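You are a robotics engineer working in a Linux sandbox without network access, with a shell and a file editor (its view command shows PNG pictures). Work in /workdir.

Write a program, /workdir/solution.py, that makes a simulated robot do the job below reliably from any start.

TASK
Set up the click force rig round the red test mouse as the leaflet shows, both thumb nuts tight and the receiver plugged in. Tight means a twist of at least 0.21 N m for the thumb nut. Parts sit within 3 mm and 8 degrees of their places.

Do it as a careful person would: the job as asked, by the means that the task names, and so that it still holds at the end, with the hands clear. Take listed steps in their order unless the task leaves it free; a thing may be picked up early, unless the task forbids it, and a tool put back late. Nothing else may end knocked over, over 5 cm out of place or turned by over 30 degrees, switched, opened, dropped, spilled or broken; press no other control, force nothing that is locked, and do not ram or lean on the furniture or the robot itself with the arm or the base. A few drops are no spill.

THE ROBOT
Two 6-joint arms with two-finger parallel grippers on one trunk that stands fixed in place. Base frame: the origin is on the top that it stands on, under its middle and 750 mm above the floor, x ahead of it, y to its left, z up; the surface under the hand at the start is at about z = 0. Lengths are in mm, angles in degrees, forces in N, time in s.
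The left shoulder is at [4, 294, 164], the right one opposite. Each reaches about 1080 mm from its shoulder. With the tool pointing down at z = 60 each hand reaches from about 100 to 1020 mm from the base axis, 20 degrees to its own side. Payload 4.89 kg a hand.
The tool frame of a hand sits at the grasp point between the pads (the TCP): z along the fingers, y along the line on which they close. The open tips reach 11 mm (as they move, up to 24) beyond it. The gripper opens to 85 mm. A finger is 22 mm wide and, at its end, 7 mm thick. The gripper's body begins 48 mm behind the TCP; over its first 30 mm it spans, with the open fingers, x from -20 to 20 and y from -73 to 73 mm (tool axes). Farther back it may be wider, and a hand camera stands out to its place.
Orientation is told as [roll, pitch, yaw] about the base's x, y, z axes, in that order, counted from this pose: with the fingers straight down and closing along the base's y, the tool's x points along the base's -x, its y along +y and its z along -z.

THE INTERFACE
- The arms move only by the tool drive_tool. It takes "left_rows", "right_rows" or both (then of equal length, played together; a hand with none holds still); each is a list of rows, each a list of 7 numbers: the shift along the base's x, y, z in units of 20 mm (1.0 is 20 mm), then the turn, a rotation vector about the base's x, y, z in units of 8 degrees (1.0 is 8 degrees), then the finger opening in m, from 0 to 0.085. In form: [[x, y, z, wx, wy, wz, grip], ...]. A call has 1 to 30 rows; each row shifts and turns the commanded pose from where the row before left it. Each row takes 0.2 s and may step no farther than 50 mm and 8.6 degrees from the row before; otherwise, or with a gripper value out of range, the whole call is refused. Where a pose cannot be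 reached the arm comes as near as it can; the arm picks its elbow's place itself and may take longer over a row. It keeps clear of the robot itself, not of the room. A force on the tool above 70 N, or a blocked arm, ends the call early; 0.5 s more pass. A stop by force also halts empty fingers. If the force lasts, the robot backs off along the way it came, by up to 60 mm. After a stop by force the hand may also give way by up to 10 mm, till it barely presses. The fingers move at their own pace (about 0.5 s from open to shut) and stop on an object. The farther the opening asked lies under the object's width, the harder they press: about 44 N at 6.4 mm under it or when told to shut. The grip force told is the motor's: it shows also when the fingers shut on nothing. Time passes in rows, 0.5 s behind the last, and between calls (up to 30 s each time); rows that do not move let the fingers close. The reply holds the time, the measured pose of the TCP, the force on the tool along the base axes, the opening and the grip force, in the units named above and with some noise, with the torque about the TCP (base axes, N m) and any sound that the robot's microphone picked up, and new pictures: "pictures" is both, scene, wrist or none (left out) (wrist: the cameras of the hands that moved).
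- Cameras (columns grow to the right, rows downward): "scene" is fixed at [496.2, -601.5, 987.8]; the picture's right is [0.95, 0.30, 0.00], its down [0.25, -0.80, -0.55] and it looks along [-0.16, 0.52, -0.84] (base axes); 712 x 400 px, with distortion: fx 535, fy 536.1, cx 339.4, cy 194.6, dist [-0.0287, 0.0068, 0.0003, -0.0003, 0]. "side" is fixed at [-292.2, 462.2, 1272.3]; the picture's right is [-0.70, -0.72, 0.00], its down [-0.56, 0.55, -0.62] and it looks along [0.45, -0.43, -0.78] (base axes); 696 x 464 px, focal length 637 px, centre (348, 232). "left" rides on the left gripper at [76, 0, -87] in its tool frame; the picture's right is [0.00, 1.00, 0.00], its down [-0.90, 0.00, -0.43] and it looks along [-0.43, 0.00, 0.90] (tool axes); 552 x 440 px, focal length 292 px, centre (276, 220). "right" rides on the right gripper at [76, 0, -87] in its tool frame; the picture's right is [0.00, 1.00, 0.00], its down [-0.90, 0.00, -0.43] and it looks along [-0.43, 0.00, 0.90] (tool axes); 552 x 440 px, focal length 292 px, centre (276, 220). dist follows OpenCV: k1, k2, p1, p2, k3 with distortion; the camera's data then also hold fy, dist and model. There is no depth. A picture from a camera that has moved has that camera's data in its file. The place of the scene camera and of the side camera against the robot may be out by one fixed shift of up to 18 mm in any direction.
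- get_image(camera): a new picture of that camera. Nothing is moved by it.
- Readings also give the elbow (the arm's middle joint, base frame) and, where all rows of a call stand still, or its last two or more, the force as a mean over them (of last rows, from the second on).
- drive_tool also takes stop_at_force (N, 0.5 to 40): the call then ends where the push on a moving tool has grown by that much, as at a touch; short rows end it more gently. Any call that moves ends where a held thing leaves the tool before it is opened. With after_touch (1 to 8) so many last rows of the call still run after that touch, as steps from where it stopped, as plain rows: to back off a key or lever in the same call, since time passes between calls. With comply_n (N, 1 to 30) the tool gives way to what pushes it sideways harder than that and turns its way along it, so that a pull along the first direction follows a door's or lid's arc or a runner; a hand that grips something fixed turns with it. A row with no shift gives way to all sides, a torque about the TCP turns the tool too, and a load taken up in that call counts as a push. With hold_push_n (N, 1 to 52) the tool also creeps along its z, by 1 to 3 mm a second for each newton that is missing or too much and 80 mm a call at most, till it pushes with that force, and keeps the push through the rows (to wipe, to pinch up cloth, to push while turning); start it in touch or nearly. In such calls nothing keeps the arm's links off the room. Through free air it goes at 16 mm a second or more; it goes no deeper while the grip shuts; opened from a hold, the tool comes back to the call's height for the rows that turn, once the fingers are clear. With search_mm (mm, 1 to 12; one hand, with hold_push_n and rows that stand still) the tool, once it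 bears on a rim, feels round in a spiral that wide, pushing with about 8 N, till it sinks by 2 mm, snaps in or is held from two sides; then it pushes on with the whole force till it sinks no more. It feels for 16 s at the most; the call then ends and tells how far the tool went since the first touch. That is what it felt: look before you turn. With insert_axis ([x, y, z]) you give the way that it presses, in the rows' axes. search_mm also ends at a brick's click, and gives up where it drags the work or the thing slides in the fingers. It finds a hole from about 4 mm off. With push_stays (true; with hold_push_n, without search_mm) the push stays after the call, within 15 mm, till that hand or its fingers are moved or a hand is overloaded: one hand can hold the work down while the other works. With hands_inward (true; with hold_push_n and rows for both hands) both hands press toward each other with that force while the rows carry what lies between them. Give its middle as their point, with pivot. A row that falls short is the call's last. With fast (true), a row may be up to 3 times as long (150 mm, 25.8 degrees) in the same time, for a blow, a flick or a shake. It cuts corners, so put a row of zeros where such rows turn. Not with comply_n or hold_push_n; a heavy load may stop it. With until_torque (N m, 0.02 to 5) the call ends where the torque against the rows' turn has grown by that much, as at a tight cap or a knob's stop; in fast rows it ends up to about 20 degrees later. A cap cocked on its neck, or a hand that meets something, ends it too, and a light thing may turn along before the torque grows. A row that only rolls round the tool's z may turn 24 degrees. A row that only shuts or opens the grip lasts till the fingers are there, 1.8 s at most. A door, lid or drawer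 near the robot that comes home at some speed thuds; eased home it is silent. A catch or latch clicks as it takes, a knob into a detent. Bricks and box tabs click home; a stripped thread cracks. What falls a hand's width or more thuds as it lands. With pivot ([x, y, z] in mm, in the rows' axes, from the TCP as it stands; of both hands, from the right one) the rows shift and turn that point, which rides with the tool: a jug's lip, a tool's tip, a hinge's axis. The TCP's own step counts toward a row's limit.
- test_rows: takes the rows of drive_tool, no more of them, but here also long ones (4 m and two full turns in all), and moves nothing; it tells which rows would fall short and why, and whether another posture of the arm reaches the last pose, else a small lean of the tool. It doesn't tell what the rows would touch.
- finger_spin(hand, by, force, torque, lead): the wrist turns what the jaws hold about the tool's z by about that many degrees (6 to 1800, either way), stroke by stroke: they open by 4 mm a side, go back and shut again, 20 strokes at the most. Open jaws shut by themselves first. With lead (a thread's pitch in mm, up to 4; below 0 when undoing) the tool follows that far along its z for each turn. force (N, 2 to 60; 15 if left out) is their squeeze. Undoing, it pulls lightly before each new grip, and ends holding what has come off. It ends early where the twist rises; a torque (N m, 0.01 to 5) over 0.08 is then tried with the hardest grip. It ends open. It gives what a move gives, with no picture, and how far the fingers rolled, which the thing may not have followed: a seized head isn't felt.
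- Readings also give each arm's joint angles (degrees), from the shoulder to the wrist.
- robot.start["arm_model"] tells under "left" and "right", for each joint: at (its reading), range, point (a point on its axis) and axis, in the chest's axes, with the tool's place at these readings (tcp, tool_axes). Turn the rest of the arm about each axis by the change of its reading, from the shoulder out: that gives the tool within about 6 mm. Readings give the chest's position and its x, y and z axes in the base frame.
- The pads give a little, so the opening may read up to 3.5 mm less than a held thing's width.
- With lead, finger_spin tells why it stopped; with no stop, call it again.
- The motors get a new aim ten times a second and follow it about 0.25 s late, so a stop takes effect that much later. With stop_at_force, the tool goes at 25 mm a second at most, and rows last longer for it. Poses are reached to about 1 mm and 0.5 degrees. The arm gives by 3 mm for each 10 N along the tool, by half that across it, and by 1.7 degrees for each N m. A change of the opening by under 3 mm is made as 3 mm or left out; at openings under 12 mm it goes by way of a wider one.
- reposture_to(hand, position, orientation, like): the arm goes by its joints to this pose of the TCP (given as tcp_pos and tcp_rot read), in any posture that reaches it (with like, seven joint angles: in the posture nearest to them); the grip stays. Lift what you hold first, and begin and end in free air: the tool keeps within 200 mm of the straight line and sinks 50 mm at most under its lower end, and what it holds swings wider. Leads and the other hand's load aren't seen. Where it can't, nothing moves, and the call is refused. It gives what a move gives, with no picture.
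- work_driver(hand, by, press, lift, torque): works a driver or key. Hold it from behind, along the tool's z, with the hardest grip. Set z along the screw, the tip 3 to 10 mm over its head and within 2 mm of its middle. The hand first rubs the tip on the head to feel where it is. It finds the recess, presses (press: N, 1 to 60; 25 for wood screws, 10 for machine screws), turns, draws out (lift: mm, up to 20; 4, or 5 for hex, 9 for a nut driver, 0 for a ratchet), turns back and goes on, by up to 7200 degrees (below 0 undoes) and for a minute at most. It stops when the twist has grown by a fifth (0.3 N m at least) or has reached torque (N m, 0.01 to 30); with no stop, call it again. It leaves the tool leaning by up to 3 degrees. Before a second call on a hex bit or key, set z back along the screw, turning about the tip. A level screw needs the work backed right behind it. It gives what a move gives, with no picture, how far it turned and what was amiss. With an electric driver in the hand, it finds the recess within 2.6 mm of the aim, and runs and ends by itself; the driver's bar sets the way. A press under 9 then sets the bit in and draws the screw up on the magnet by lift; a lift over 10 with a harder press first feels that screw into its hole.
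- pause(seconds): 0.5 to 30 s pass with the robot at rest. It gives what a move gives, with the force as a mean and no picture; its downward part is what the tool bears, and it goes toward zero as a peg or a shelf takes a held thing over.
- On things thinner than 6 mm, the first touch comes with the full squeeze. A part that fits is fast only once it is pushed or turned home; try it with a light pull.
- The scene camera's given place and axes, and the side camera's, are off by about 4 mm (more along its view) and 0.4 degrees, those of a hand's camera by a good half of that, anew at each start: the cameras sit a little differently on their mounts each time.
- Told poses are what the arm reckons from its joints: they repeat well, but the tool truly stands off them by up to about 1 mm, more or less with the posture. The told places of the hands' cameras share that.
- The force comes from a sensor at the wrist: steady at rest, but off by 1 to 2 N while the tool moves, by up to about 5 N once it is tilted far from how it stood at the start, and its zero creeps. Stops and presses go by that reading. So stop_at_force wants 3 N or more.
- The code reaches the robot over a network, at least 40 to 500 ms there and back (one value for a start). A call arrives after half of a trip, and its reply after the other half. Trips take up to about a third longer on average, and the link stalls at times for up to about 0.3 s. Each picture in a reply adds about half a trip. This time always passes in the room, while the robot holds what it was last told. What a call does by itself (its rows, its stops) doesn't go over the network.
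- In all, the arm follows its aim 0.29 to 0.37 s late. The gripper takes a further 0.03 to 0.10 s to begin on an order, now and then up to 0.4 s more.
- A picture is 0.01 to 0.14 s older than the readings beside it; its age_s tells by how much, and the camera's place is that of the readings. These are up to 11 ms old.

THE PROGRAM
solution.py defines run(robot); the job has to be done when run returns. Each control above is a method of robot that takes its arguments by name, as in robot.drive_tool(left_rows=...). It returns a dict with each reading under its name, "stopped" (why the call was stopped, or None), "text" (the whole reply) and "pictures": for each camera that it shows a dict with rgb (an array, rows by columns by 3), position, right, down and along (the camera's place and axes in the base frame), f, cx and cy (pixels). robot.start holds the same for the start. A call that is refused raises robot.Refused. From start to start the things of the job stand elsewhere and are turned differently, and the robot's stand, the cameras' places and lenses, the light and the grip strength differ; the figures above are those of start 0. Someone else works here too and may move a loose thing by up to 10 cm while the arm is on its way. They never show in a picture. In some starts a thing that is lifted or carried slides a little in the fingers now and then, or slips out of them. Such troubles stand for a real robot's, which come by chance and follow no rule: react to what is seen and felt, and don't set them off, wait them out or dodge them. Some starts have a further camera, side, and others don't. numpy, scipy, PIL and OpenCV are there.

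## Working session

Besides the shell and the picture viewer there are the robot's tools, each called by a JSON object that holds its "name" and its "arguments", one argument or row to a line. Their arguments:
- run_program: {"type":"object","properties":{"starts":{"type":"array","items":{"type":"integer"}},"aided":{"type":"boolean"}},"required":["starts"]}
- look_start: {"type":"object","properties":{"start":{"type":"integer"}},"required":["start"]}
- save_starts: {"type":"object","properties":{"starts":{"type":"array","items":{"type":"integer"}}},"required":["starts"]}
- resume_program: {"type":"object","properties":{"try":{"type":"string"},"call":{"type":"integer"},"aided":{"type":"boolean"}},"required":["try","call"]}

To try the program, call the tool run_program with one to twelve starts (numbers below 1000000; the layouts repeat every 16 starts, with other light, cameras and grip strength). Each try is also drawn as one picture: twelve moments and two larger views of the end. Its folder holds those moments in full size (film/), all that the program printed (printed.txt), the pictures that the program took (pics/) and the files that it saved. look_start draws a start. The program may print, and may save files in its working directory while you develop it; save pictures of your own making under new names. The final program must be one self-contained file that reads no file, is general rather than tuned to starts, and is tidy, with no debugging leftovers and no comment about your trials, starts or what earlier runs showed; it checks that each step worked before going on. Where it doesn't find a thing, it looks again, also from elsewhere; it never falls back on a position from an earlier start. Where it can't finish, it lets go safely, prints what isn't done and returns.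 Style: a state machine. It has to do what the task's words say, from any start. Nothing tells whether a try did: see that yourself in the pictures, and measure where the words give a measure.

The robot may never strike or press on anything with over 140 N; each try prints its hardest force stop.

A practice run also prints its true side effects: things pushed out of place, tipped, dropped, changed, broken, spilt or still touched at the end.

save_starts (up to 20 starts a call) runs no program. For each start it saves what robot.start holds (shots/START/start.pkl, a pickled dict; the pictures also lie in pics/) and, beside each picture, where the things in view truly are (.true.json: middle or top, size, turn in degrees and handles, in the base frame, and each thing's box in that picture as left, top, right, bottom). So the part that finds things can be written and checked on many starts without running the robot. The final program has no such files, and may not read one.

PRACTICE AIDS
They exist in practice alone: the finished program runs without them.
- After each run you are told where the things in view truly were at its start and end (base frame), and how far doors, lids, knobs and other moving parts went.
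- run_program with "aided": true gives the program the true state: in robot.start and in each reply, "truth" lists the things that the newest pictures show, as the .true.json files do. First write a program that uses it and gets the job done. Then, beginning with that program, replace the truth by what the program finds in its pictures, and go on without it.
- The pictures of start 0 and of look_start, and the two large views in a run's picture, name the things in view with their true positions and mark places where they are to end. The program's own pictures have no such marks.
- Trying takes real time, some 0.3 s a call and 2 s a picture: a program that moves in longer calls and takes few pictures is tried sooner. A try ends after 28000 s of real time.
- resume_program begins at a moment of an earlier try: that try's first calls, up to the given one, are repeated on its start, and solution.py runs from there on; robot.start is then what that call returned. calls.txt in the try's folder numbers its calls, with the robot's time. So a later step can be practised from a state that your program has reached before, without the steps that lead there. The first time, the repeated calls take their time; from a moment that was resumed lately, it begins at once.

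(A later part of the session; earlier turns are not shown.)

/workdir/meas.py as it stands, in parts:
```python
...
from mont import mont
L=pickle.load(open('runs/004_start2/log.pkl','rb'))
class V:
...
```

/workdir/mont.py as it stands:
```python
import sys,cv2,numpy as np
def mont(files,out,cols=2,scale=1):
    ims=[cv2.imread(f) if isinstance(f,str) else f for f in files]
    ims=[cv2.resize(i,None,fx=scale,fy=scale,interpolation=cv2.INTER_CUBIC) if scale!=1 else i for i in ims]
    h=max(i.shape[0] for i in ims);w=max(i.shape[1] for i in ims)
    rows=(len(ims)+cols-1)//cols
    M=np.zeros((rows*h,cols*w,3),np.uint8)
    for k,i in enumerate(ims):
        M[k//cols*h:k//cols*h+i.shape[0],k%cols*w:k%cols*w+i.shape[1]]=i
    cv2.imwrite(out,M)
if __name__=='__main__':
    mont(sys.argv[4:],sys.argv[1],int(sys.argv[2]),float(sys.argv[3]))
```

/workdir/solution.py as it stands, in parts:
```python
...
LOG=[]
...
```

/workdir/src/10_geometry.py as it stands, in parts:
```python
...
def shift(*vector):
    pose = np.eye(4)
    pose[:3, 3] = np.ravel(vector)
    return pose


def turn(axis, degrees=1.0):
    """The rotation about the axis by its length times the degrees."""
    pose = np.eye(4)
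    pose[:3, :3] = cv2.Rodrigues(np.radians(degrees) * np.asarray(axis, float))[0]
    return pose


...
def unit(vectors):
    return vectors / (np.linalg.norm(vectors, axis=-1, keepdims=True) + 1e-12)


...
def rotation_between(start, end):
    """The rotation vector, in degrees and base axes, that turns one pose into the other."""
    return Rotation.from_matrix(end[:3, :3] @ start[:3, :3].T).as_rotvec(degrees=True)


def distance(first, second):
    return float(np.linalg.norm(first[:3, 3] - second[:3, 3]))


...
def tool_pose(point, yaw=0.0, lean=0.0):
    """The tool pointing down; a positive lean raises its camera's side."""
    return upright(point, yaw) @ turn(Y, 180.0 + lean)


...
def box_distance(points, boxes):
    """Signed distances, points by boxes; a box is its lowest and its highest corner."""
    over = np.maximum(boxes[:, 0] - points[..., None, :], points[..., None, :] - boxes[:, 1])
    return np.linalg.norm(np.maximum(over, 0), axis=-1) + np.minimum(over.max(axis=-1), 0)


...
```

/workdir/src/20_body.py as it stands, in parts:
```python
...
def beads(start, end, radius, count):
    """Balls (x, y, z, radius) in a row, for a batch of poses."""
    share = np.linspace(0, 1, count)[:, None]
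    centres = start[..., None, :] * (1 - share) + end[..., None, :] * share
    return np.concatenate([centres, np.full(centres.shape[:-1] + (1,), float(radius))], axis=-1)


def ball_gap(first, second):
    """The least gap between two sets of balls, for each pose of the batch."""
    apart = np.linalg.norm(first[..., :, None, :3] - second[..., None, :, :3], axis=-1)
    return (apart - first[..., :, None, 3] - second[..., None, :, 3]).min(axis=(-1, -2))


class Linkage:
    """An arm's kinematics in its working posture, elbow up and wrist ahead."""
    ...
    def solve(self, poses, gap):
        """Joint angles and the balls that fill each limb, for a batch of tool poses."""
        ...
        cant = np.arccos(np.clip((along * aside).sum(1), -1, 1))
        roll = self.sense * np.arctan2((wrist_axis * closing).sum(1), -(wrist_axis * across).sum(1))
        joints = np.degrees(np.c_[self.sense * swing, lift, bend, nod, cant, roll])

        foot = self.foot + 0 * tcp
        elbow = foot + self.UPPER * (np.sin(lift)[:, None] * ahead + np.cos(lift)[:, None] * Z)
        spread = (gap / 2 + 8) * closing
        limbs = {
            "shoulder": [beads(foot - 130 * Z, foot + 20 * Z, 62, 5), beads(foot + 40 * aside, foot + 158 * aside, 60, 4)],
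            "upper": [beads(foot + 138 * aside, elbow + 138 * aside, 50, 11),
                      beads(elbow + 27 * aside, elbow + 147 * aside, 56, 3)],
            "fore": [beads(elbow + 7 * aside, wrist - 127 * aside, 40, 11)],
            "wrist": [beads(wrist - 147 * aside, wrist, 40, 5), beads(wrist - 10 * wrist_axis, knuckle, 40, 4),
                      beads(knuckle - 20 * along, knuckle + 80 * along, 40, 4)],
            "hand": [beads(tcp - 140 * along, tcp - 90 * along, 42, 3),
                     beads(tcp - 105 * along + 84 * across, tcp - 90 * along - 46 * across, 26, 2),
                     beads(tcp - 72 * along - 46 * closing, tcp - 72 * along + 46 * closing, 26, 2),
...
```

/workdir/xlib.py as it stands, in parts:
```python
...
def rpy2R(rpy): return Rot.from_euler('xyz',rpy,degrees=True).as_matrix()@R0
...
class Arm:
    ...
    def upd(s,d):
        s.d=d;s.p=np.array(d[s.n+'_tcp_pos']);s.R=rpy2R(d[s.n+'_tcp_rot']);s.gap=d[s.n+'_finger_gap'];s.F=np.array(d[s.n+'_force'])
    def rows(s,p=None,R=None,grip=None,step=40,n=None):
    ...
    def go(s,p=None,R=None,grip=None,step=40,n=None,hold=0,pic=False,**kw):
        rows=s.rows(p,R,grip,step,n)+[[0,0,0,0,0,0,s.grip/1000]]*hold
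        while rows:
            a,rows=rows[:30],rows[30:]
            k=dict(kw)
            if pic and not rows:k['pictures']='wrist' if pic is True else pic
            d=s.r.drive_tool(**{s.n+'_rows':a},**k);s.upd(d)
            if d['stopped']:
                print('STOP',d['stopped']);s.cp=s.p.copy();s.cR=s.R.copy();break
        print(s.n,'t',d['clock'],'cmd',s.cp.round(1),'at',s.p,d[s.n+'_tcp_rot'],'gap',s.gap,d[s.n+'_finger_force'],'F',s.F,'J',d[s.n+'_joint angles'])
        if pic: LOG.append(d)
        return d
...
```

```bash
cd /workdir; cut -d'J' -f1 runs/005_start2/printed.txt | cut -c1-220 | head -48
```

```text
right t 3.3 cmd [ 350. -650.  330.] at [ 349.4 -650.   330.1] [0.3, -0.1, 0.0] gap 85.2 0.1 F [ 0.1  0.  -0.3] 
left t 5.6 cmd [350. 150. 300.] at [349.4 149.7 299.6] [0.0, 0.0, 0.0] gap 85.2 0.0 F [0.2 0.1 0.2] 
left t 48.3 cmd [330.   0. 150.] at [ 3.298e+02 -1.000e-01  1.494e+02] [0.0, 0.0, 0.0] gap 85.2 0.1 F [ 0.   0.4 -0.1] 
left t 49.2 cmd [330.   0. 150.] at [ 3.299e+02 -1.000e-01  1.494e+02] [0.0, 0.0, 0.0] gap 85.2 0.1 F [-0.1  0.2 -0.3] 
left t 50.1 cmd [330.   0. 150.] at [ 3.298e+02 -1.000e-01  1.494e+02] [0.0, 0.0, 0.0] gap 85.2 0.0 F [ 0.   0.4 -0.3] 
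left t 51.0 cmd [330.3   0.  150. ] at [ 3.298e+02 -1.000e-01  1.494e+02] [0.0, 0.0, 0.0] gap 85.2 0.0 F [-0.1  0.1  0. ] 
left t 51.9 cmd [330.6   0.  150. ] at [331.   -0.  149.5] [0.0, 0.0, 0.0] gap 85.2 0.2 F [-0.4  0.2  0.2] 
left t 52.8 cmd [330.9   0.  150. ] at [330.9  -0.  149.5] [0.0, 0.0, 0.0] gap 85.2 0.0 F [-0.4  0.3  0.1] 
left t 53.7 cmd [330.6   0.  150. ] at [330.9  -0.  149.5] [0.0, 0.0, 0.0] gap 85.2 0.2 F [-0.2  0.5  0.2] 
left t 54.6 cmd [330.3   0.  150. ] at [330.9  -0.  149.5] [0.0, 0.0, 0.0] gap 85.2 0.2 F [-0.3  0.1  0.3] 
left t 55.5 cmd [330.   0. 150.] at [330.   -0.  149.5] [0.0, 0.0, 0.0] gap 85.2 0.2 F [-0.3  0.3  0. ] 
left t 56.4 cmd [3.3e+02 3.0e-01 1.5e+02] at [3.300e+02 1.000e-01 1.495e+02] [0.0, 0.0, 0.0] gap 85.2 0.1 F [-0.3  0.3  0.1] 
left t 57.4 cmd [330.    0.6 150. ] at [330.   -0.  149.5] [0.0, 0.0, 0.0] gap 85.2 0.1 F [ 0.   0.  -0.1] 
left t 58.3 cmd [330.    0.9 150. ] at [329.9   1.  149.4] [0.0, 0.0, 0.0] gap 85.2 0.1 F [-0.1 -0.2  0. ] 
left t 59.2 cmd [330.    0.6 150. ] at [329.8   0.9 149.4] [0.0, 0.0, 0.0] gap 85.2 0.0 F [-0.1 -0.3 -0.2] 
left t 60.1 cmd [3.3e+02 3.0e-01 1.5e+02] at [ 3.297e+02 -2.000e-01  1.493e+02] [0.0, 0.0, 0.0] gap 85.2 0.1 F [-0.3  0.  -0.3] 
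left t 61.0 cmd [330.  -0. 150.] at [ 3.297e+02 -2.000e-01  1.493e+02] [0.0, 0.0, 0.0] gap 85.2 0.1 F [-0.1  0.  -0.6] 
left t 61.9 cmd [330.  -0. 145.] at [ 3.298e+02 -1.000e-01  1.450e+02] [0.0, 0.0, 0.0] gap 85.2 0.1 F [-0.4 -0.1 -0.1] 
left t 62.8 cmd [330.  -0. 140.] at [330.1  -0.4 139.9] [0.0, 0.0, 0.0] gap 85.2 0.0 F [-0.1  0.1 -0.1] 
left t 63.7 cmd [330.  -0. 120.] at [ 3.304e+02 -3.000e-01  1.196e+02] [0.0, 0.0, 0.0] gap 85.2 0.0 F [-0.5  0.   0.1] 
left t 64.6 cmd [330.  -0. 125.] at [ 3.300e+02 -1.000e-01  1.246e+02] [0.0, 0.0, 0.0] gap 85.2 0.0 F [-0.3 -0.2 -0.5] 
left t 65.5 cmd [330.  -0. 145.] at [3.295e+02 1.000e-01 1.445e+02] [0.0, 0.0, 0.0] gap 85.2 0.2 F [-0.3 -0.4 -0.4] 
left t 66.4 cmd [335.  -0. 145.] at [ 3.351e+02 -2.000e-01  1.445e+02] [0.0, 0.0, 0.0] gap 85.2 0.1 F [-0.2 -0.1  0.2] 
left t 67.3 cmd [330.  -0. 145.] at [329.9  -0.  144.9] [0.0, 0.0, 0.0] gap 85.2 0.0 F [-0.1  0.2 -0.3] 
left t 68.2 cmd [330.   5. 145.] at [330.4   5.  145. ] [0.0, 0.0, 0.0] gap 85.2 0.0 F [-0.5 -0.3 -0.3] 
left t 69.1 cmd [330.   0. 145.] at [329.9  -0.4 145. ] [0.0, 0.0, 0.0] gap 85.2 0.0 F [-0.2 -0.2 -0.1] 
left t 71.0 cmd [310. -30.  50.] at [309.9 -29.9  49.5] [0.0, 0.0, 0.0] gap 0.0 24.1 F [-0.3  0.2 -0.1] 
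STOP stopped in row 10 (left hand): the force on the tool changed by as much as was asked; the commanded pose now lies on the row's line, as far along as the tool got
left t 73.6 cmd [310.1 -30.2  37.8] at [310.1 -30.2  37.8] [0.0, 0.0, 0.0] gap 0.0 23.9 F [-0.2 -0.4  0.4] 
: [[1.0, 0.0, 0.0], [0.0, 1.0, 0.0], [0.0, 0.0, 1.0]]
stopped in row 10 (left hand): the force on the tool changed by as much as was asked; the commanded pose now lies on the row's line, as far along as the tool got
left t 74.9 cmd [310.1 -30.2  37.8] at [310.1 -30.2  37.9] [0.0, 0.0, 0.0] gap 0.0 24.4 F [-0.3  0.1  0.2] 
left t 76.5 cmd [310. -30.  50.] at [310.  -29.9  50. ] [0.0, 0.0, 0.0] gap 20.1 0.0 F [-0.3  0.2 -0.6] 
STOP stopped in row 10 (left hand): the force on the tool changed by as much as was asked; the commanded pose now lies on the row's line, as far along as the tool got
left t 79.1 cmd [310.3 -30.1  38.3] at [310.3 -30.1  38.3] [0.0, 0.0, 0.0] gap 20.1 0.0 F [-0.7  0.1  0.6] 
: [[1.0, 0.0, 0.0], [0.0, 1.0, 0.0], [0.0, 0.0, 1.0]]
stopped in row 10 (left hand): the force on the tool changed by as much as was asked; the commanded pose now lies on the row's line, as far along as the tool got
left t 80.3 cmd [310.3 -30.1  38.3] at [310.3 -30.1  38.3] [0.0, 0.0, 0.0] gap 20.1 0.1 F [-0.6  0.4  0.2] 
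left t 81.8 cmd [310. -30.  50.] at [309.3 -30.3  50.1] [0.0, 0.0, 0.0] gap 39.9 0.0 F [ 0.  -0.3 -0.5] 
STOP stopped in row 11 (left hand): the force on the tool changed by as much as was asked; the commanded pose now lies on the row's line, as far along as the tool got
left t 84.7 cmd [309.6 -29.6  36.5] at [309.6 -29.6  36.5] [0.0, 0.0, 0.0] gap 39.9 0.1 F [-0.2  0.1  0.5] 
: [[1.0, 0.0, 0.0], [0.0, 1.0, 0.0], [0.0, 0.0, 1.0]]
stopped in row 11 (left hand): the force on the tool changed by as much as was asked; the commanded pose now lies on the row's line, as far along as the tool got
left t 86.0 cmd [309.6 -29.6  36.5] at [309.5 -29.6  36.5] [0.0, 0.0, 0.0] gap 39.9 0.1 F [-0.2  0.   0.3] 
left t 87.4 cmd [310. -30.  50.] at [309.8 -30.2  49.9] [0.0, 0.0, 0.0] gap 60.0 0.1 F [-0.1 -0.1 -0.2] 
STOP stopped in row 14 (left hand): the force on the tool changed by as much as was asked; the commanded pose now lies on the row's line, as far along as the tool got
left t 90.8 cmd [310.2 -30.5  33. ] at [310.2 -30.5  33. ] [0.0, 0.0, 0.0] gap 60.0 0.1 F [-0.3  0.   0.5] 
: [[1.0, 0.0, 0.0], [0.0, 1.0, 0.0], [0.0, 0.0, 1.0]]
```

```bash
cd /workdir; sed -i 's/- 32.9$/- 32.75/' src/20_body.py; cat > m5.py <<'E'
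import pickle,re,glob,collections
for f in sorted(glob.glob('src/*.py')):exec(open(f).read())
np.set_printoptions(suppress=True,linewidth=200,precision=1)
d=pickle.load(open('shots/2/start.pkl','rb'))
K={s:Linkage(d['arm_model'][s],d['chest position']) for s in ('left','right')}
from xlib import rpy2R
for e in pickle.load(open('runs/004_start2/log.pkl','rb'))[13:34:10]:
  for s in K:
    T=shift(e[s+'_tcp_pos']);T[:3,:3]=rpy2R(e[s+'_tcp_rot']);print(K[s].solve(T[None],85)[0],e[s+'_joint angles'])
O=pickle.load(open('runs/005_start2/tr.pkl','rb'))
print(collections.Counter(re.sub(r'[-\d.]+','',o[3].split(';')[0]) for o in O))
MAST=np.array([[(-45,-45,0),(45,45,85)],[(-85,-28,85),(78,28,107)]],float)
POLE=beads(np.array([-10,0,107.]),np.array([-130,0,600.]),18,30)
def gaps(T):
    j,l=K['left'].solve(T[None],30);c=lambda *n:np.concatenate([l[k] for k in n],1)
    al=c('hand','wrist','fore','upper')
    return [ball_gap(l[a],l[b])[0] for a,b in (('hand','shoulder'),('hand','upper'),('hand','fore'),('wrist','shoulder'),('wrist','upper'))]+[(box_distance(al[...,:3],MAST).min(-1)-al[...,3]).min(),ball_gap(al,POLE)[0]],j[0]
ok=[];B=[]
for p,yaw,lean,t in O:
    m=re.search(r'row 4 \(row 4: the arm would meet.*short by ([\d.]+) mm',t)
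    if m:
        z=20+float(m[1]);g,j=gaps(tool_pose([p[0],p[1],z],yaw,lean));B.append((int(np.argmin(g)),round(min(g)),p[:2].round().tolist(),z,round(yaw),round(lean)))
    elif 'every' in t: ok.append(np.min([gaps(tool_pose([p[0],p[1],z],yaw,lean))[0] for z in range(20,300,20)],0))
ok=np.array(ok)
for k in range(7):print(k,'ok',np.sort(ok[:,k])[:8],'bound',sorted(b[1] for b in B if b[0]==k))
print([b for b in B if b[1]>30])
E
python3 m5.py
```

```text
[[  40.4   -0.5  112.    91.5   67.  -133.5]] [40.5, -0.5, 0.0, 112.0, 91.5, 67.1, -133.5]
[[-24.5 -17.1 106.8  89.7  89.9 -24.5]] [-24.4, -17.1, 0.0, 106.8, 89.7, 90.0, -24.4]
[[ 30.4 -18.2 115.6 105.6  76.4 121.5]] [30.5, -18.1, 0.0, 115.5, 105.6, 76.4, 121.5]
[[ -15.8  -38.8  134.8   66.5   29.6 -123.2]] [-15.8, -38.8, 0.0, 134.8, 66.4, 29.6, -123.3]
[[  1.  -30.  108.2  77.9 105.9 -88.8]] [1.1, -30.0, 0.0, 108.2, 77.9, 105.9, -88.8]
[[-21.3  11.6  85.6  67.3  68.2  32.7]] [-21.3, 11.6, 0.0, 85.7, 67.3, 68.2, 32.7]
Counter({'every row is in reach': 226, "left hand would fall short: row  (row : the arm would meet the robot's body": 114, 'left hand would fall short: row ,  (row : joint  at its end ( is at the shoulder)': 50, "left hand would fall short: row ,  (row : the arm would meet the robot's body": 44, "left hand would fall short: row ,  (row : the arm can't take that pose from this posture": 33, 'left hand would fall short: row ,  (row : the arm would meet the other arm': 30, 'left hand would fall short: row  (row : the arm would meet the other arm': 3})
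0 ok [40.8 45.1 47.1 47.6 61.5 69.4 69.5 69.8] bound [2, 7, 8, 8, 10, 13, 15, 16, 16, 16, 17, 17, 18, 18, 18, 18, 19, 19, 20, 22, 22, 24, 24, 27, 27, 28, 30, 32, 42]
1 ok [50.4 56.  57.6 57.9 73.8 78.6 78.8 82.8] bound [3, 4]
2 ok [ 8.7 17.9 21.6 21.8 30.6 32.8 36.2 38. ] bound []
3 ok [39.8 43.  43.4 44.9 46.2 46.7 46.7 50.8] bound [36, 36, 36, 37, 37, 37, 37, 37, 37, 37, 37, 38, 38, 38, 38, 39, 39, 39, 40, 40, 40]
4 ok [43.2 46.  46.4 47.7 48.8 49.1 49.2 50.9] bound [42]
5 ok [-39.3 -38.5 -28.3 -20.8 -19.9 -17.7 -17.6 -17. ] bound [-27, -26, -24, -23, -22, -22, -22, -19, -15, -12, -8, -7, -7, -7, -6, -6, -6, -4, -4, -2, 5, 8, 14, 30]
6 ok [-4.1  1.9  3.6  9.3 11.  14.3 16.3 16.7] bound [-27, -26, -7, -5, -4, -2, -2, -1, 0, 0, 0, 1, 1, 2, 2, 2, 5, 5, 7, 8, 9, 9, 9, 9, 10, 11, 12, 12, 12, 13, 15, 15, 18, 20, 22, 23, 23, 24]
[(3, 36, [291.0, 230.0], 132.0, -181, 30), (3, 39, [302.0, 440.0], 38.0, -33, 0), (3, 37, [284.0, 431.0], 55.0, -77, 0), (4, 42, [378.0, 376.0], 42.0, -131, 32), (3, 39, [-20.0, 120.0], 194.0, 81, 42), (3, 38, [256.0, 302.0], 68.0, -67, -5), (3, 37, [168.0, 208.0], 40.0, 64, 0), (3, 37, [172.0, 226.0], 55.0, -159, 0), (3, 36, [182.0, 239.0], 59.0, -165, 0), (3, 36, [-31.0, 221.0], 59.0, -142, 0), (3, 38, [19.0, 178.0], 33.0, 11, 0), (3, 40, [277.0, 372.0], 75.0, -109, 40), (3, 39, [312.0, 397.0], 24.0, 94, 0), (0, 42, [-40.0, 238.0], 147.0, -8, 0), (3, 37, [99.0, 191.0], 48.0, -172, 0), (3, 37, [279.0, 432.0], 59.0, 105, 0), (3, 40, [57.0, 160.0], 23.0, -56, -1), (3, 37, [257.0, 332.0], 62.0, -142, 0), (3, 38, [358.0, 154.0], 131.0, 126, 42), (0, 32, [-46.0, 291.0], 245.0, -154, 0), (3, 38, [-3.0, 139.0], 105.0, -79, -19), (3, 37, [-21.0, 211.0], 55.0, -189, 0), (3, 40, [267.0, 285.0], 32.0, 0, 0), (3, 37, [16.0, 243.0], 57.0, 28, -13)]
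```

```bash
cd /workdir; cat > src/50_hand.py <<'E'
# ---------------------------------------------------------------------------- one hand

class Hand:
    """Drives one arm and keeps its commanded pose (aim) and its latest readings."""

    def __init__(self, robot, side):
        self.robot, self.side = robot, side
        self.linkage = Linkage(robot.start["arm_model"][side], robot.start["chest position"])
        self.mount_error = np.zeros(6)
        self.camera_offsets = []
        self.load = None
        self.read(robot.start)
        self.aim, self.opening = self.pose, WIDE_OPEN

    def read(self, reply):
        self.reply = reply
        self.pose = shift(reply[self.side + "_tcp_pos"])
        told = Rotation.from_euler("xyz", reply[self.side + "_tcp_rot"], degrees=True)
        self.pose[:3, :3] = told.as_matrix() @ np.diag([-1.0, 1.0, -1.0])
        self.gap = float(reply[self.side + "_finger_gap"])
        self.squeeze = float(reply[self.side + "_finger_force"])
        self.force = np.array(reply[self.side + "_force"], float)

    def line(self, start, end, step=35.0):
        """Poses one row apart, rolling the way round that the last joint allows."""
        tilt = np.cross(start[:3, 2], end[:3, 2])
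        tilt = unit(tilt) * np.degrees(np.arctan2(np.linalg.norm(tilt), start[:3, 2] @ end[:3, 2]))
        roll = rotation_between(turn(tilt) @ start, end) @ end[:3, 2]

        def spaced(roll):
            count = int(np.ceil(max(distance(start, end) / step, np.hypot(np.linalg.norm(tilt), roll) / 8.3, 1)))
            poses = np.array([turn(tilt, k / count) @ start @ turn(Z, roll * k / count) for k in range(count + 1)])
            poses[:, :3, 3] = np.linspace(start[:3, 3], end[:3, 3], count + 1)
            return poses

        poses = spaced(roll)
        last_joint = np.unwrap(self.linkage.solve(poses, 0)[0][:, 5], period=360)
        surplus = 360 * np.round(last_joint[-1] / 360)
        return list((spaced(roll - self.linkage.sense * surplus) if surplus else poses)[1:])

    def rows(self, poses):
        return [[*((end[:3, 3] - start[:3, 3]) / 20).tolist(), *(rotation_between(start, end) / 8).tolist(),
                 self.opening / 1000] for start, end in zip([self.aim] + list(poses), poses)]

    def drive(self, poses, **options):
        """Plays the poses as rows; returns False where the arm ended before the last."""
        for first in range(0, len(poses), 30):
            batch = poses[first:first + 30]
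            self.read(self.robot.drive_tool(**{self.side + "_rows": self.rows(batch)}, **options))
            if self.reply["stopped"] or "out of reach" in self.reply["text"]:
                self.aim = self.pose
                return False
            self.aim = batch[-1]
        return True


E
cat > x1.py <<'E'
import pickle
def run(robot):
    H={s:Hand(robot,s) for s in ('left','right')};LOG=[]
    def go(h,T,pic=True):
        ok=h.drive(h.line(h.aim,T))
        if not ok: print('SHORT',h.side,T[:3,3],h.reply['text'].split('chest axes')[1])
        if pic:
            h.drive([h.aim],pictures='wrist');LOG.append(h.reply)
    for s,m in (('left',1),('right',-1)):
        h=H[s];go(h,tool_pose([min(h.aim[0,3],450),h.aim[1,3],320]),False)
    go(H['right'],tool_pose([380,-600,320]),False)
    for s,m in (('left',1),('right',-1)):
        h=H[s]
        for x,y,yaw in ((330,470,90),(330,260,90),(150,110,0),(340,40,0),(530,230,0)):
            go(h,tool_pose([x,m*y,260],m*yaw,10))
        go(h,tool_pose([340,0,260]),False)
        go(h,tool_pose([380,m*100,150]))
        go(h,tool_pose([250,m*100,150],-m*100))
        go(h,tool_pose([380,m*280,150],m*100))
        go(h,tool_pose([380,m*600,320]),False)
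    d=robot.get_image(camera='left');print({k:v for k,v in d.items() if k not in ('pictures','truth')})
    pickle.dump(LOG,open('log.pkl','wb'))
E
cat src/*.py x1.py > solution.py
```

```text
(no output)
```

{"name": "run_program", "arguments": {
  "starts": [16,19,22,26,27,28],
  "aided": true
}}

```text
start 16: the program ran to its end; ended at 81 s after 40 calls; force stops 0; side effects: none; picture: runs/006_start16/film.png
truly, at the start (base frame, mm): locating pin middle [357.0, 187.0, 14.0], turned -51.0 degrees; locating pin middle [359.0, 269.0, 14.0], turned 97.0 degrees; locating pin middle [231.0, -179.0, 14.0], turned -77.0 degrees; red test mouse middle [416.0, 35.0, 16.0], turned -90.0 degrees; guide bridge middle [409.0, -414.0, 6.0], turned -148.0 degrees; spacer middle [108.0, 45.0, 20.0], turned 165.0 degrees; guide bush middle [342.0, 316.0, 10.0], turned -45.0 degrees; plunger middle [135.0, -60.0, 8.0], turned 147.0 degrees; ring weight middle [170.0, -155.0, 9.0], turned 152.0 degrees; spacer middle [202.0, 45.0, 20.0], turned 65.0 degrees; guide bush middle [233.0, -100.0, 10.0], turned -131.0 degrees; plunger middle [360.0, -282.0, 8.0], turned 119.0 degrees; ring weight middle [283.0, -317.0, 9.0], turned -82.0 degrees; red receiver middle [260.0, -238.0, 26.0], turned -89.0 degrees; thumb nut middle [244.0, -46.0, 8.0], turned 11.0 degrees; thumb nut middle [176.0, -224.0, 8.0], turned -106.0 degrees
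truly, at the end (base frame, mm): locating pin middle [359.0, 269.0, 14.0], turned 97.0 degrees; locating pin middle [231.0, -179.0, 14.0], turned -77.0 degrees; red test mouse middle [416.0, 35.0, 16.0], turned -90.0 degrees; guide bridge middle [409.0, -414.0, 6.0], turned -148.0 degrees; spacer middle [108.0, 45.0, 20.0], turned 165.0 degrees; guide bush middle [342.0, 316.0, 10.0], turned -45.0 degrees; plunger middle [135.0, -60.0, 8.0], turned 147.0 degrees; ring weight middle [170.0, -155.0, 9.0], turned 152.0 degrees; spacer middle [202.0, 45.0, 20.0], turned 65.0 degrees; guide bush middle [233.0, -100.0, 10.0], turned -131.0 degrees; plunger middle [360.0, -282.0, 8.0], turned 119.0 degrees; ring weight middle [283.0, -317.0, 9.0], turned -82.0 degrees; red receiver middle [260.0, -238.0, 26.0], turned -89.0 degrees; thumb nut middle [244.0, -46.0, 8.0], turned 11.0 degrees; thumb nut middle [176.0, -224.0, 8.0], turned -106.0 degrees; white battery cover middle [410.0, -645.0, 15.0], turned -85.0 degrees
{'stopped': None, 'text': 'taken', 'taken': ''}

start 19: the program ran to its end; ended at 90 s after 40 calls; force stops 0; side effects: none; picture: runs/006_start19/film.png
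truly, at the start (base frame, mm): locating pin middle [441.0, 106.0, 14.0], turned -110.0 degrees; locating pin middle [423.0, 313.0, 14.0], turned 7.0 degrees; locating pin middle [141.0, 76.0, 14.0], turned -21.0 degrees; locating pin middle [131.0, 214.0, 14.0], turned 89.0 degrees; red test mouse middle [363.0, 68.0, 16.0], turned 82.0 degrees; guide bridge middle [424.0, -275.0, 6.0], turned -79.0 degrees; spacer middle [145.0, 167.0, 20.0], turned -1.0 degrees; guide bush middle [158.0, 249.0, 10.0], turned 37.0 degrees; plunger middle [70.0, 151.0, 8.0], turned 32.0 degrees; ring weight middle [255.0, -424.0, 9.0], turned 77.0 degrees; spacer middle [378.0, 158.0, 20.0], turned -152.0 degrees; guide bush middle [268.0, 337.0, 10.0], turned 81.0 degrees; plunger middle [167.0, -146.0, 8.0], turned -53.0 degrees; ring weight middle [362.0, -314.0, 9.0], turned -75.0 degrees; red receiver middle [278.0, -293.0, 26.0], turned -73.0 degrees; thumb nut middle [507.0, -312.0, 8.0], turned 109.0 degrees
truly, at the end (base frame, mm): locating pin middle [441.0, 106.0, 14.0], turned -110.0 degrees; locating pin middle [423.0, 313.0, 14.0], turned 7.0 degrees; locating pin middle [141.0, 76.0, 14.0], turned -21.0 degrees; locating pin middle [131.0, 214.0, 14.0], turned 89.0 degrees; red test mouse middle [363.0, 68.0, 16.0], turned 82.0 degrees; guide bridge middle [424.0, -275.0, 6.0], turned -79.0 degrees; spacer middle [145.0, 167.0, 20.0], turned -1.0 degrees; guide bush middle [158.0, 249.0, 10.0], turned 37.0 degrees; plunger middle [70.0, 151.0, 8.0], turned 32.0 degrees; ring weight middle [255.0, -424.0, 9.0], turned 77.0 degrees; spacer middle [378.0, 158.0, 20.0], turned -152.0 degrees; guide bush middle [268.0, 337.0, 10.0], turned 81.0 degrees; plunger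 middle [167.0, -146.0, 8.0], turned -53.0 degrees; ring weight middle [362.0, -314.0, 9.0], turned -75.0 degrees; red receiver middle [278.0, -293.0, 26.0], turned -73.0 degrees; thumb nut middle [507.0, -312.0, 8.0], turned 109.0 degrees
{'stopped': None, 'text': 'taken', 'taken': ''}

start 22: the program ran to its end; ended at 85 s after 40 calls; force stops 0; side effects: none; picture: runs/006_start22/film.png
truly, at the start (base frame, mm): locating pin middle [49.0, 61.0, 14.0], turned -22.0 degrees; locating pin middle [43.0, 123.0, 14.0], turned 29.0 degrees; locating pin middle [390.0, 90.0, 14.0], turned 106.0 degrees; red test mouse middle [224.0, 452.0, 16.0], turned -127.0 degrees; guide bridge middle [354.0, -259.0, 6.0], turned -70.0 degrees; spacer middle [500.0, 266.0, 20.0], turned 178.0 degrees; guide bush middle [333.0, 208.0, 10.0], turned 139.0 degrees; plunger middle [127.0, 86.0, 8.0], turned -91.0 degrees; ring weight middle [-1.0, -75.0, 9.0], turned 112.0 degrees; spacer middle [368.0, 406.0, 20.0], turned 67.0 degrees; guide bush middle [155.0, 13.0, 10.0], turned 10.0 degrees; plunger middle [330.0, 299.0, 8.0], turned 169.0 degrees; ring weight middle [154.0, -102.0, 9.0], turned 155.0 degrees; red receiver middle [236.0, -214.0, 26.0], turned -61.0 degrees; thumb nut middle [79.0, -302.0, 8.0], turned -22.0 degrees; thumb nut middle [173.0, -295.0, 8.0], turned 107.0 degrees
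truly, at the end (base frame, mm): locating pin middle [190.0, 158.0, 14.0], turned -31.0 degrees; locating pin middle [49.0, 61.0, 14.0], turned -22.0 degrees; locating pin middle [43.0, 123.0, 14.0], turned 29.0 degrees; red test mouse middle [224.0, 452.0, 16.0], turned -127.0 degrees; guide bridge middle [354.0, -259.0, 6.0], turned -70.0 degrees; spacer middle [500.0, 266.0, 20.0], turned 178.0 degrees; guide bush middle [333.0, 208.0, 10.0], turned 139.0 degrees; plunger middle [127.0, 86.0, 8.0], turned -91.0 degrees; ring weight middle [-1.0, -75.0, 9.0], turned 112.0 degrees; spacer middle [368.0, 406.0, 20.0], turned 67.0 degrees; guide bush middle [155.0, 13.0, 10.0], turned 10.0 degrees; plunger middle [330.0, 299.0, 8.0], turned 169.0 degrees; ring weight middle [154.0, -102.0, 9.0], turned 155.0 degrees; red receiver middle [236.0, -214.0, 26.0], turned -61.0 degrees; thumb nut middle [79.0, -302.0, 8.0], turned -22.0 degrees; thumb nut middle [173.0, -295.0, 8.0], turned 107.0 degrees
{'stopped': None, 'text': 'taken', 'taken': ''}

start 26: the program ran to its end; ended at 77 s after 40 calls; force stops 0; side effects: none; picture: runs/006_start26/film.png
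truly, at the start (base frame, mm): locating pin middle [278.0, 329.0, 14.0], turned 101.0 degrees; locating pin middle [404.0, 111.0, 14.0], turned -102.0 degrees; locating pin middle [335.0, 352.0, 14.0], turned 99.0 degrees; locating pin middle [342.0, 106.0, 14.0], turned -165.0 degrees; red test mouse middle [160.0, -101.0, 16.0], turned 54.0 degrees; guide bridge middle [442.0, -371.0, 6.0], turned -77.0 degrees; spacer middle [444.0, 271.0, 20.0], turned -163.0 degrees; guide bush middle [171.0, 306.0, 10.0], turned 96.0 degrees; plunger middle [110.0, 138.0, 8.0], turned 3.0 degrees; ring weight middle [349.0, -323.0, 9.0], turned -161.0 degrees; spacer middle [206.0, 127.0, 20.0], turned 110.0 degrees; guide bush middle [229.0, -48.0, 10.0], turned -110.0 degrees; plunger middle [181.0, 20.0, 8.0], turned 25.0 degrees; ring weight middle [359.0, -433.0, 9.0], turned -112.0 degrees; red receiver middle [340.0, -250.0, 26.0], turned -68.0 degrees; thumb nut middle [595.0, -291.0, 8.0], turned -13.0 degrees
truly, at the end (base frame, mm): locating pin middle [278.0, 329.0, 14.0], turned 101.0 degrees; locating pin middle [404.0, 111.0, 14.0], turned -102.0 degrees; locating pin middle [335.0, 352.0, 14.0], turned 99.0 degrees; locating pin middle [342.0, 106.0, 14.0], turned -165.0 degrees; red test mouse middle [160.0, -101.0, 16.0], turned 54.0 degrees; guide bridge middle [442.0, -371.0, 6.0], turned -77.0 degrees; spacer middle [444.0, 271.0, 20.0], turned -163.0 degrees; guide bush middle [171.0, 306.0, 10.0], turned 96.0 degrees; plunger middle [110.0, 138.0, 8.0], turned 3.0 degrees; ring weight middle [349.0, -323.0, 9.0], turned -161.0 degrees; spacer middle [206.0, 127.0, 20.0], turned 110.0 degrees; guide bush middle [229.0, -48.0, 10.0], turned -110.0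 degrees; plunger middle [181.0, 20.0, 8.0], turned 25.0 degrees; ring weight middle [359.0, -433.0, 9.0], turned -112.0 degrees; red receiver middle [340.0, -250.0, 26.0], turned -68.0 degrees; thumb nut middle [595.0, -291.0, 8.0], turned -13.0 degrees
{'stopped': None, 'text': 'taken', 'taken': ''}

start 27: the program ran to its end; ended at 88 s after 40 calls; force stops 0; side effects: none; picture: runs/006_start27/film.png
truly, at the start (base frame, mm): locating pin middle [446.0, 403.0, 14.0], turned 94.0 degrees; locating pin middle [403.0, 300.0, 14.0], turned 141.0 degrees; locating pin middle [207.0, -196.0, 14.0], turned 140.0 degrees; locating pin middle [321.0, 198.0, 14.0], turned -47.0 degrees; red test mouse middle [129.0, 12.0, 16.0], turned -129.0 degrees; guide bridge middle [352.0, -187.0, 6.0], turned 174.0 degrees; spacer middle [321.0, 324.0, 20.0], turned 2.0 degrees; guide bush middle [217.0, 411.0, 10.0], turned 107.0 degrees; plunger middle [135.0, -125.0, 8.0], turned 73.0 degrees; ring weight middle [97.0, -69.0, 9.0], turned 174.0 degrees; spacer middle [264.0, 94.0, 20.0], turned -42.0 degrees; guide bush middle [101.0, 171.0, 10.0], turned 118.0 degrees; plunger middle [204.0, -95.0, 8.0], turned 143.0 degrees; ring weight middle [389.0, -319.0, 9.0], turned 67.0 degrees; red receiver middle [289.0, -258.0, 26.0], turned -74.0 degrees; thumb nut middle [355.0, -475.0, 8.0], turned -37.0 degrees
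truly, at the end (base frame, mm): locating pin middle [446.0, 403.0, 14.0], turned 94.0 degrees; locating pin middle [403.0, 300.0, 14.0], turned 141.0 degrees; locating pin middle [207.0, -196.0, 14.0], turned 140.0 degrees; locating pin middle [321.0, 198.0, 14.0], turned -47.0 degrees; red test mouse middle [129.0, 12.0, 16.0], turned -129.0 degrees; guide bridge middle [352.0, -187.0, 6.0], turned 174.0 degrees; spacer middle [321.0, 324.0, 20.0], turned 2.0 degrees; guide bush middle [217.0, 411.0, 10.0], turned 107.0 degrees; plunger middle [135.0, -125.0, 8.0], turned 73.0 degrees; ring weight middle [97.0, -69.0, 9.0], turned 174.0 degrees; spacer middle [264.0, 94.0, 20.0], turned -42.0 degrees; guide bush middle [101.0, 171.0, 10.0], turned 118.0 degrees; plunger middle [204.0, -95.0, 8.0], turned 143.0 degrees; ring weight middle [389.0, -319.0, 9.0], turned 67.0 degrees; red receiver middle [289.0, -258.0, 26.0], turned -74.0 degrees; thumb nut middle [355.0, -475.0, 8.0], turned -37.0 degrees
{'stopped': None, 'text': 'taken', 'taken': ''}

start 28: the program ran to its end; ended at 82 s after 40 calls; force stops 0; side effects: none; picture: runs/006_start28/film.png
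truly, at the start (base frame, mm): locating pin middle [576.0, 298.0, 14.0], turned 124.0 degrees; locating pin middle [211.0, 174.0, 14.0], turned -99.0 degrees; locating pin middle [215.0, 56.0, 14.0], turned -77.0 degrees; locating pin middle [140.0, 258.0, 14.0], turned -60.0 degrees; red test mouse middle [416.0, 211.0, 16.0], turned -67.0 degrees; guide bridge middle [257.0, -280.0, 6.0], turned 132.0 degrees; spacer middle [517.0, 350.0, 20.0], turned 100.0 degrees; guide bush middle [468.0, 333.0, 10.0], turned -128.0 degrees; plunger middle [449.0, 156.0, 8.0], turned -133.0 degrees; ring weight middle [467.0, 19.0, 9.0], turned -96.0 degrees; spacer middle [393.0, 367.0, 20.0], turned -113.0 degrees; guide bush middle [209.0, 214.0, 10.0], turned 73.0 degrees; plunger middle [188.0, 377.0, 8.0], turned 70.0 degrees; ring weight middle [447.0, -140.0, 9.0], turned 113.0 degrees; red receiver middle [378.0, -118.0, 26.0], turned -91.0 degrees; thumb nut middle [380.0, -348.0, 8.0], turned -136.0 degrees
truly, at the end (base frame, mm): locating pin middle [576.0, 298.0, 14.0], turned 124.0 degrees; locating pin middle [211.0, 174.0, 14.0], turned -99.0 degrees; locating pin middle [215.0, 56.0, 14.0], turned -77.0 degrees; locating pin middle [140.0, 258.0, 14.0], turned -60.0 degrees; red test mouse middle [416.0, 211.0, 16.0], turned -67.0 degrees; guide bridge middle [257.0, -280.0, 6.0], turned 132.0 degrees; spacer middle [517.0, 350.0, 20.0], turned 100.0 degrees; guide bush middle [468.0, 333.0, 10.0], turned -128.0 degrees; plunger middle [449.0, 156.0, 8.0], turned -133.0 degrees; ring weight middle [467.0, 19.0, 9.0], turned -96.0 degrees; spacer middle [393.0, 367.0, 20.0], turned -113.0 degrees; guide bush middle [209.0, 214.0, 10.0], turned 73.0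 degrees; plunger middle [188.0, 377.0, 8.0], turned 70.0 degrees; ring weight middle [447.0, -140.0, 9.0], turned 113.0 degrees; red receiver middle [378.0, -118.0, 26.0], turned -91.0 degrees; thumb nut middle [380.0, -348.0, 8.0], turned -136.0 degrees
{'stopped': None, 'text': 'taken', 'taken': ''}
```

```bash
cd /workdir; ls runs
```

```text
002_start2
003_start2
004_start2
005_start2
006_start16
006_start19
006_start22
006_start26
006_start27
006_start28
```

```bash
cd /workdir; python3 -c "
import pickle,cv2,numpy as np
from mont import mont
ims=[]
for s,idx in ((16,(1,3,10)),(22,(0,2,8)),(26,(3,5,12)),(27,(6,9,15))):
    L=pickle.load(open(f'runs/006_start{s}/log.pkl','rb'))
    ims+=[list(L[i]['pictures'].values())[0]['rgb'][::-1,::-1,::-1][60:] for i in idx]
    print(s,[t for t in L[0]['truth'] if t['tilt'] not in (0,81)])
mont(ims,'v/a.png',3)
"
```

```text
16 []
22 []
26 [{'name': 'guide bush', 'centre': [229.0, -48.0, 10.0], 'size': [19.0, 19.0, 20.0], 'yaw': -110.0, 'tilt': 180, 'foot_top_z': [0.0, 20.0]}]
27 [{'name': 'guide bush', 'centre': [101.0, 171.0, 10.0], 'size': [19.0, 19.0, 20.0], 'yaw': 118.0, 'tilt': 180, 'foot_top_z': [0.0, 20.0]}]
```

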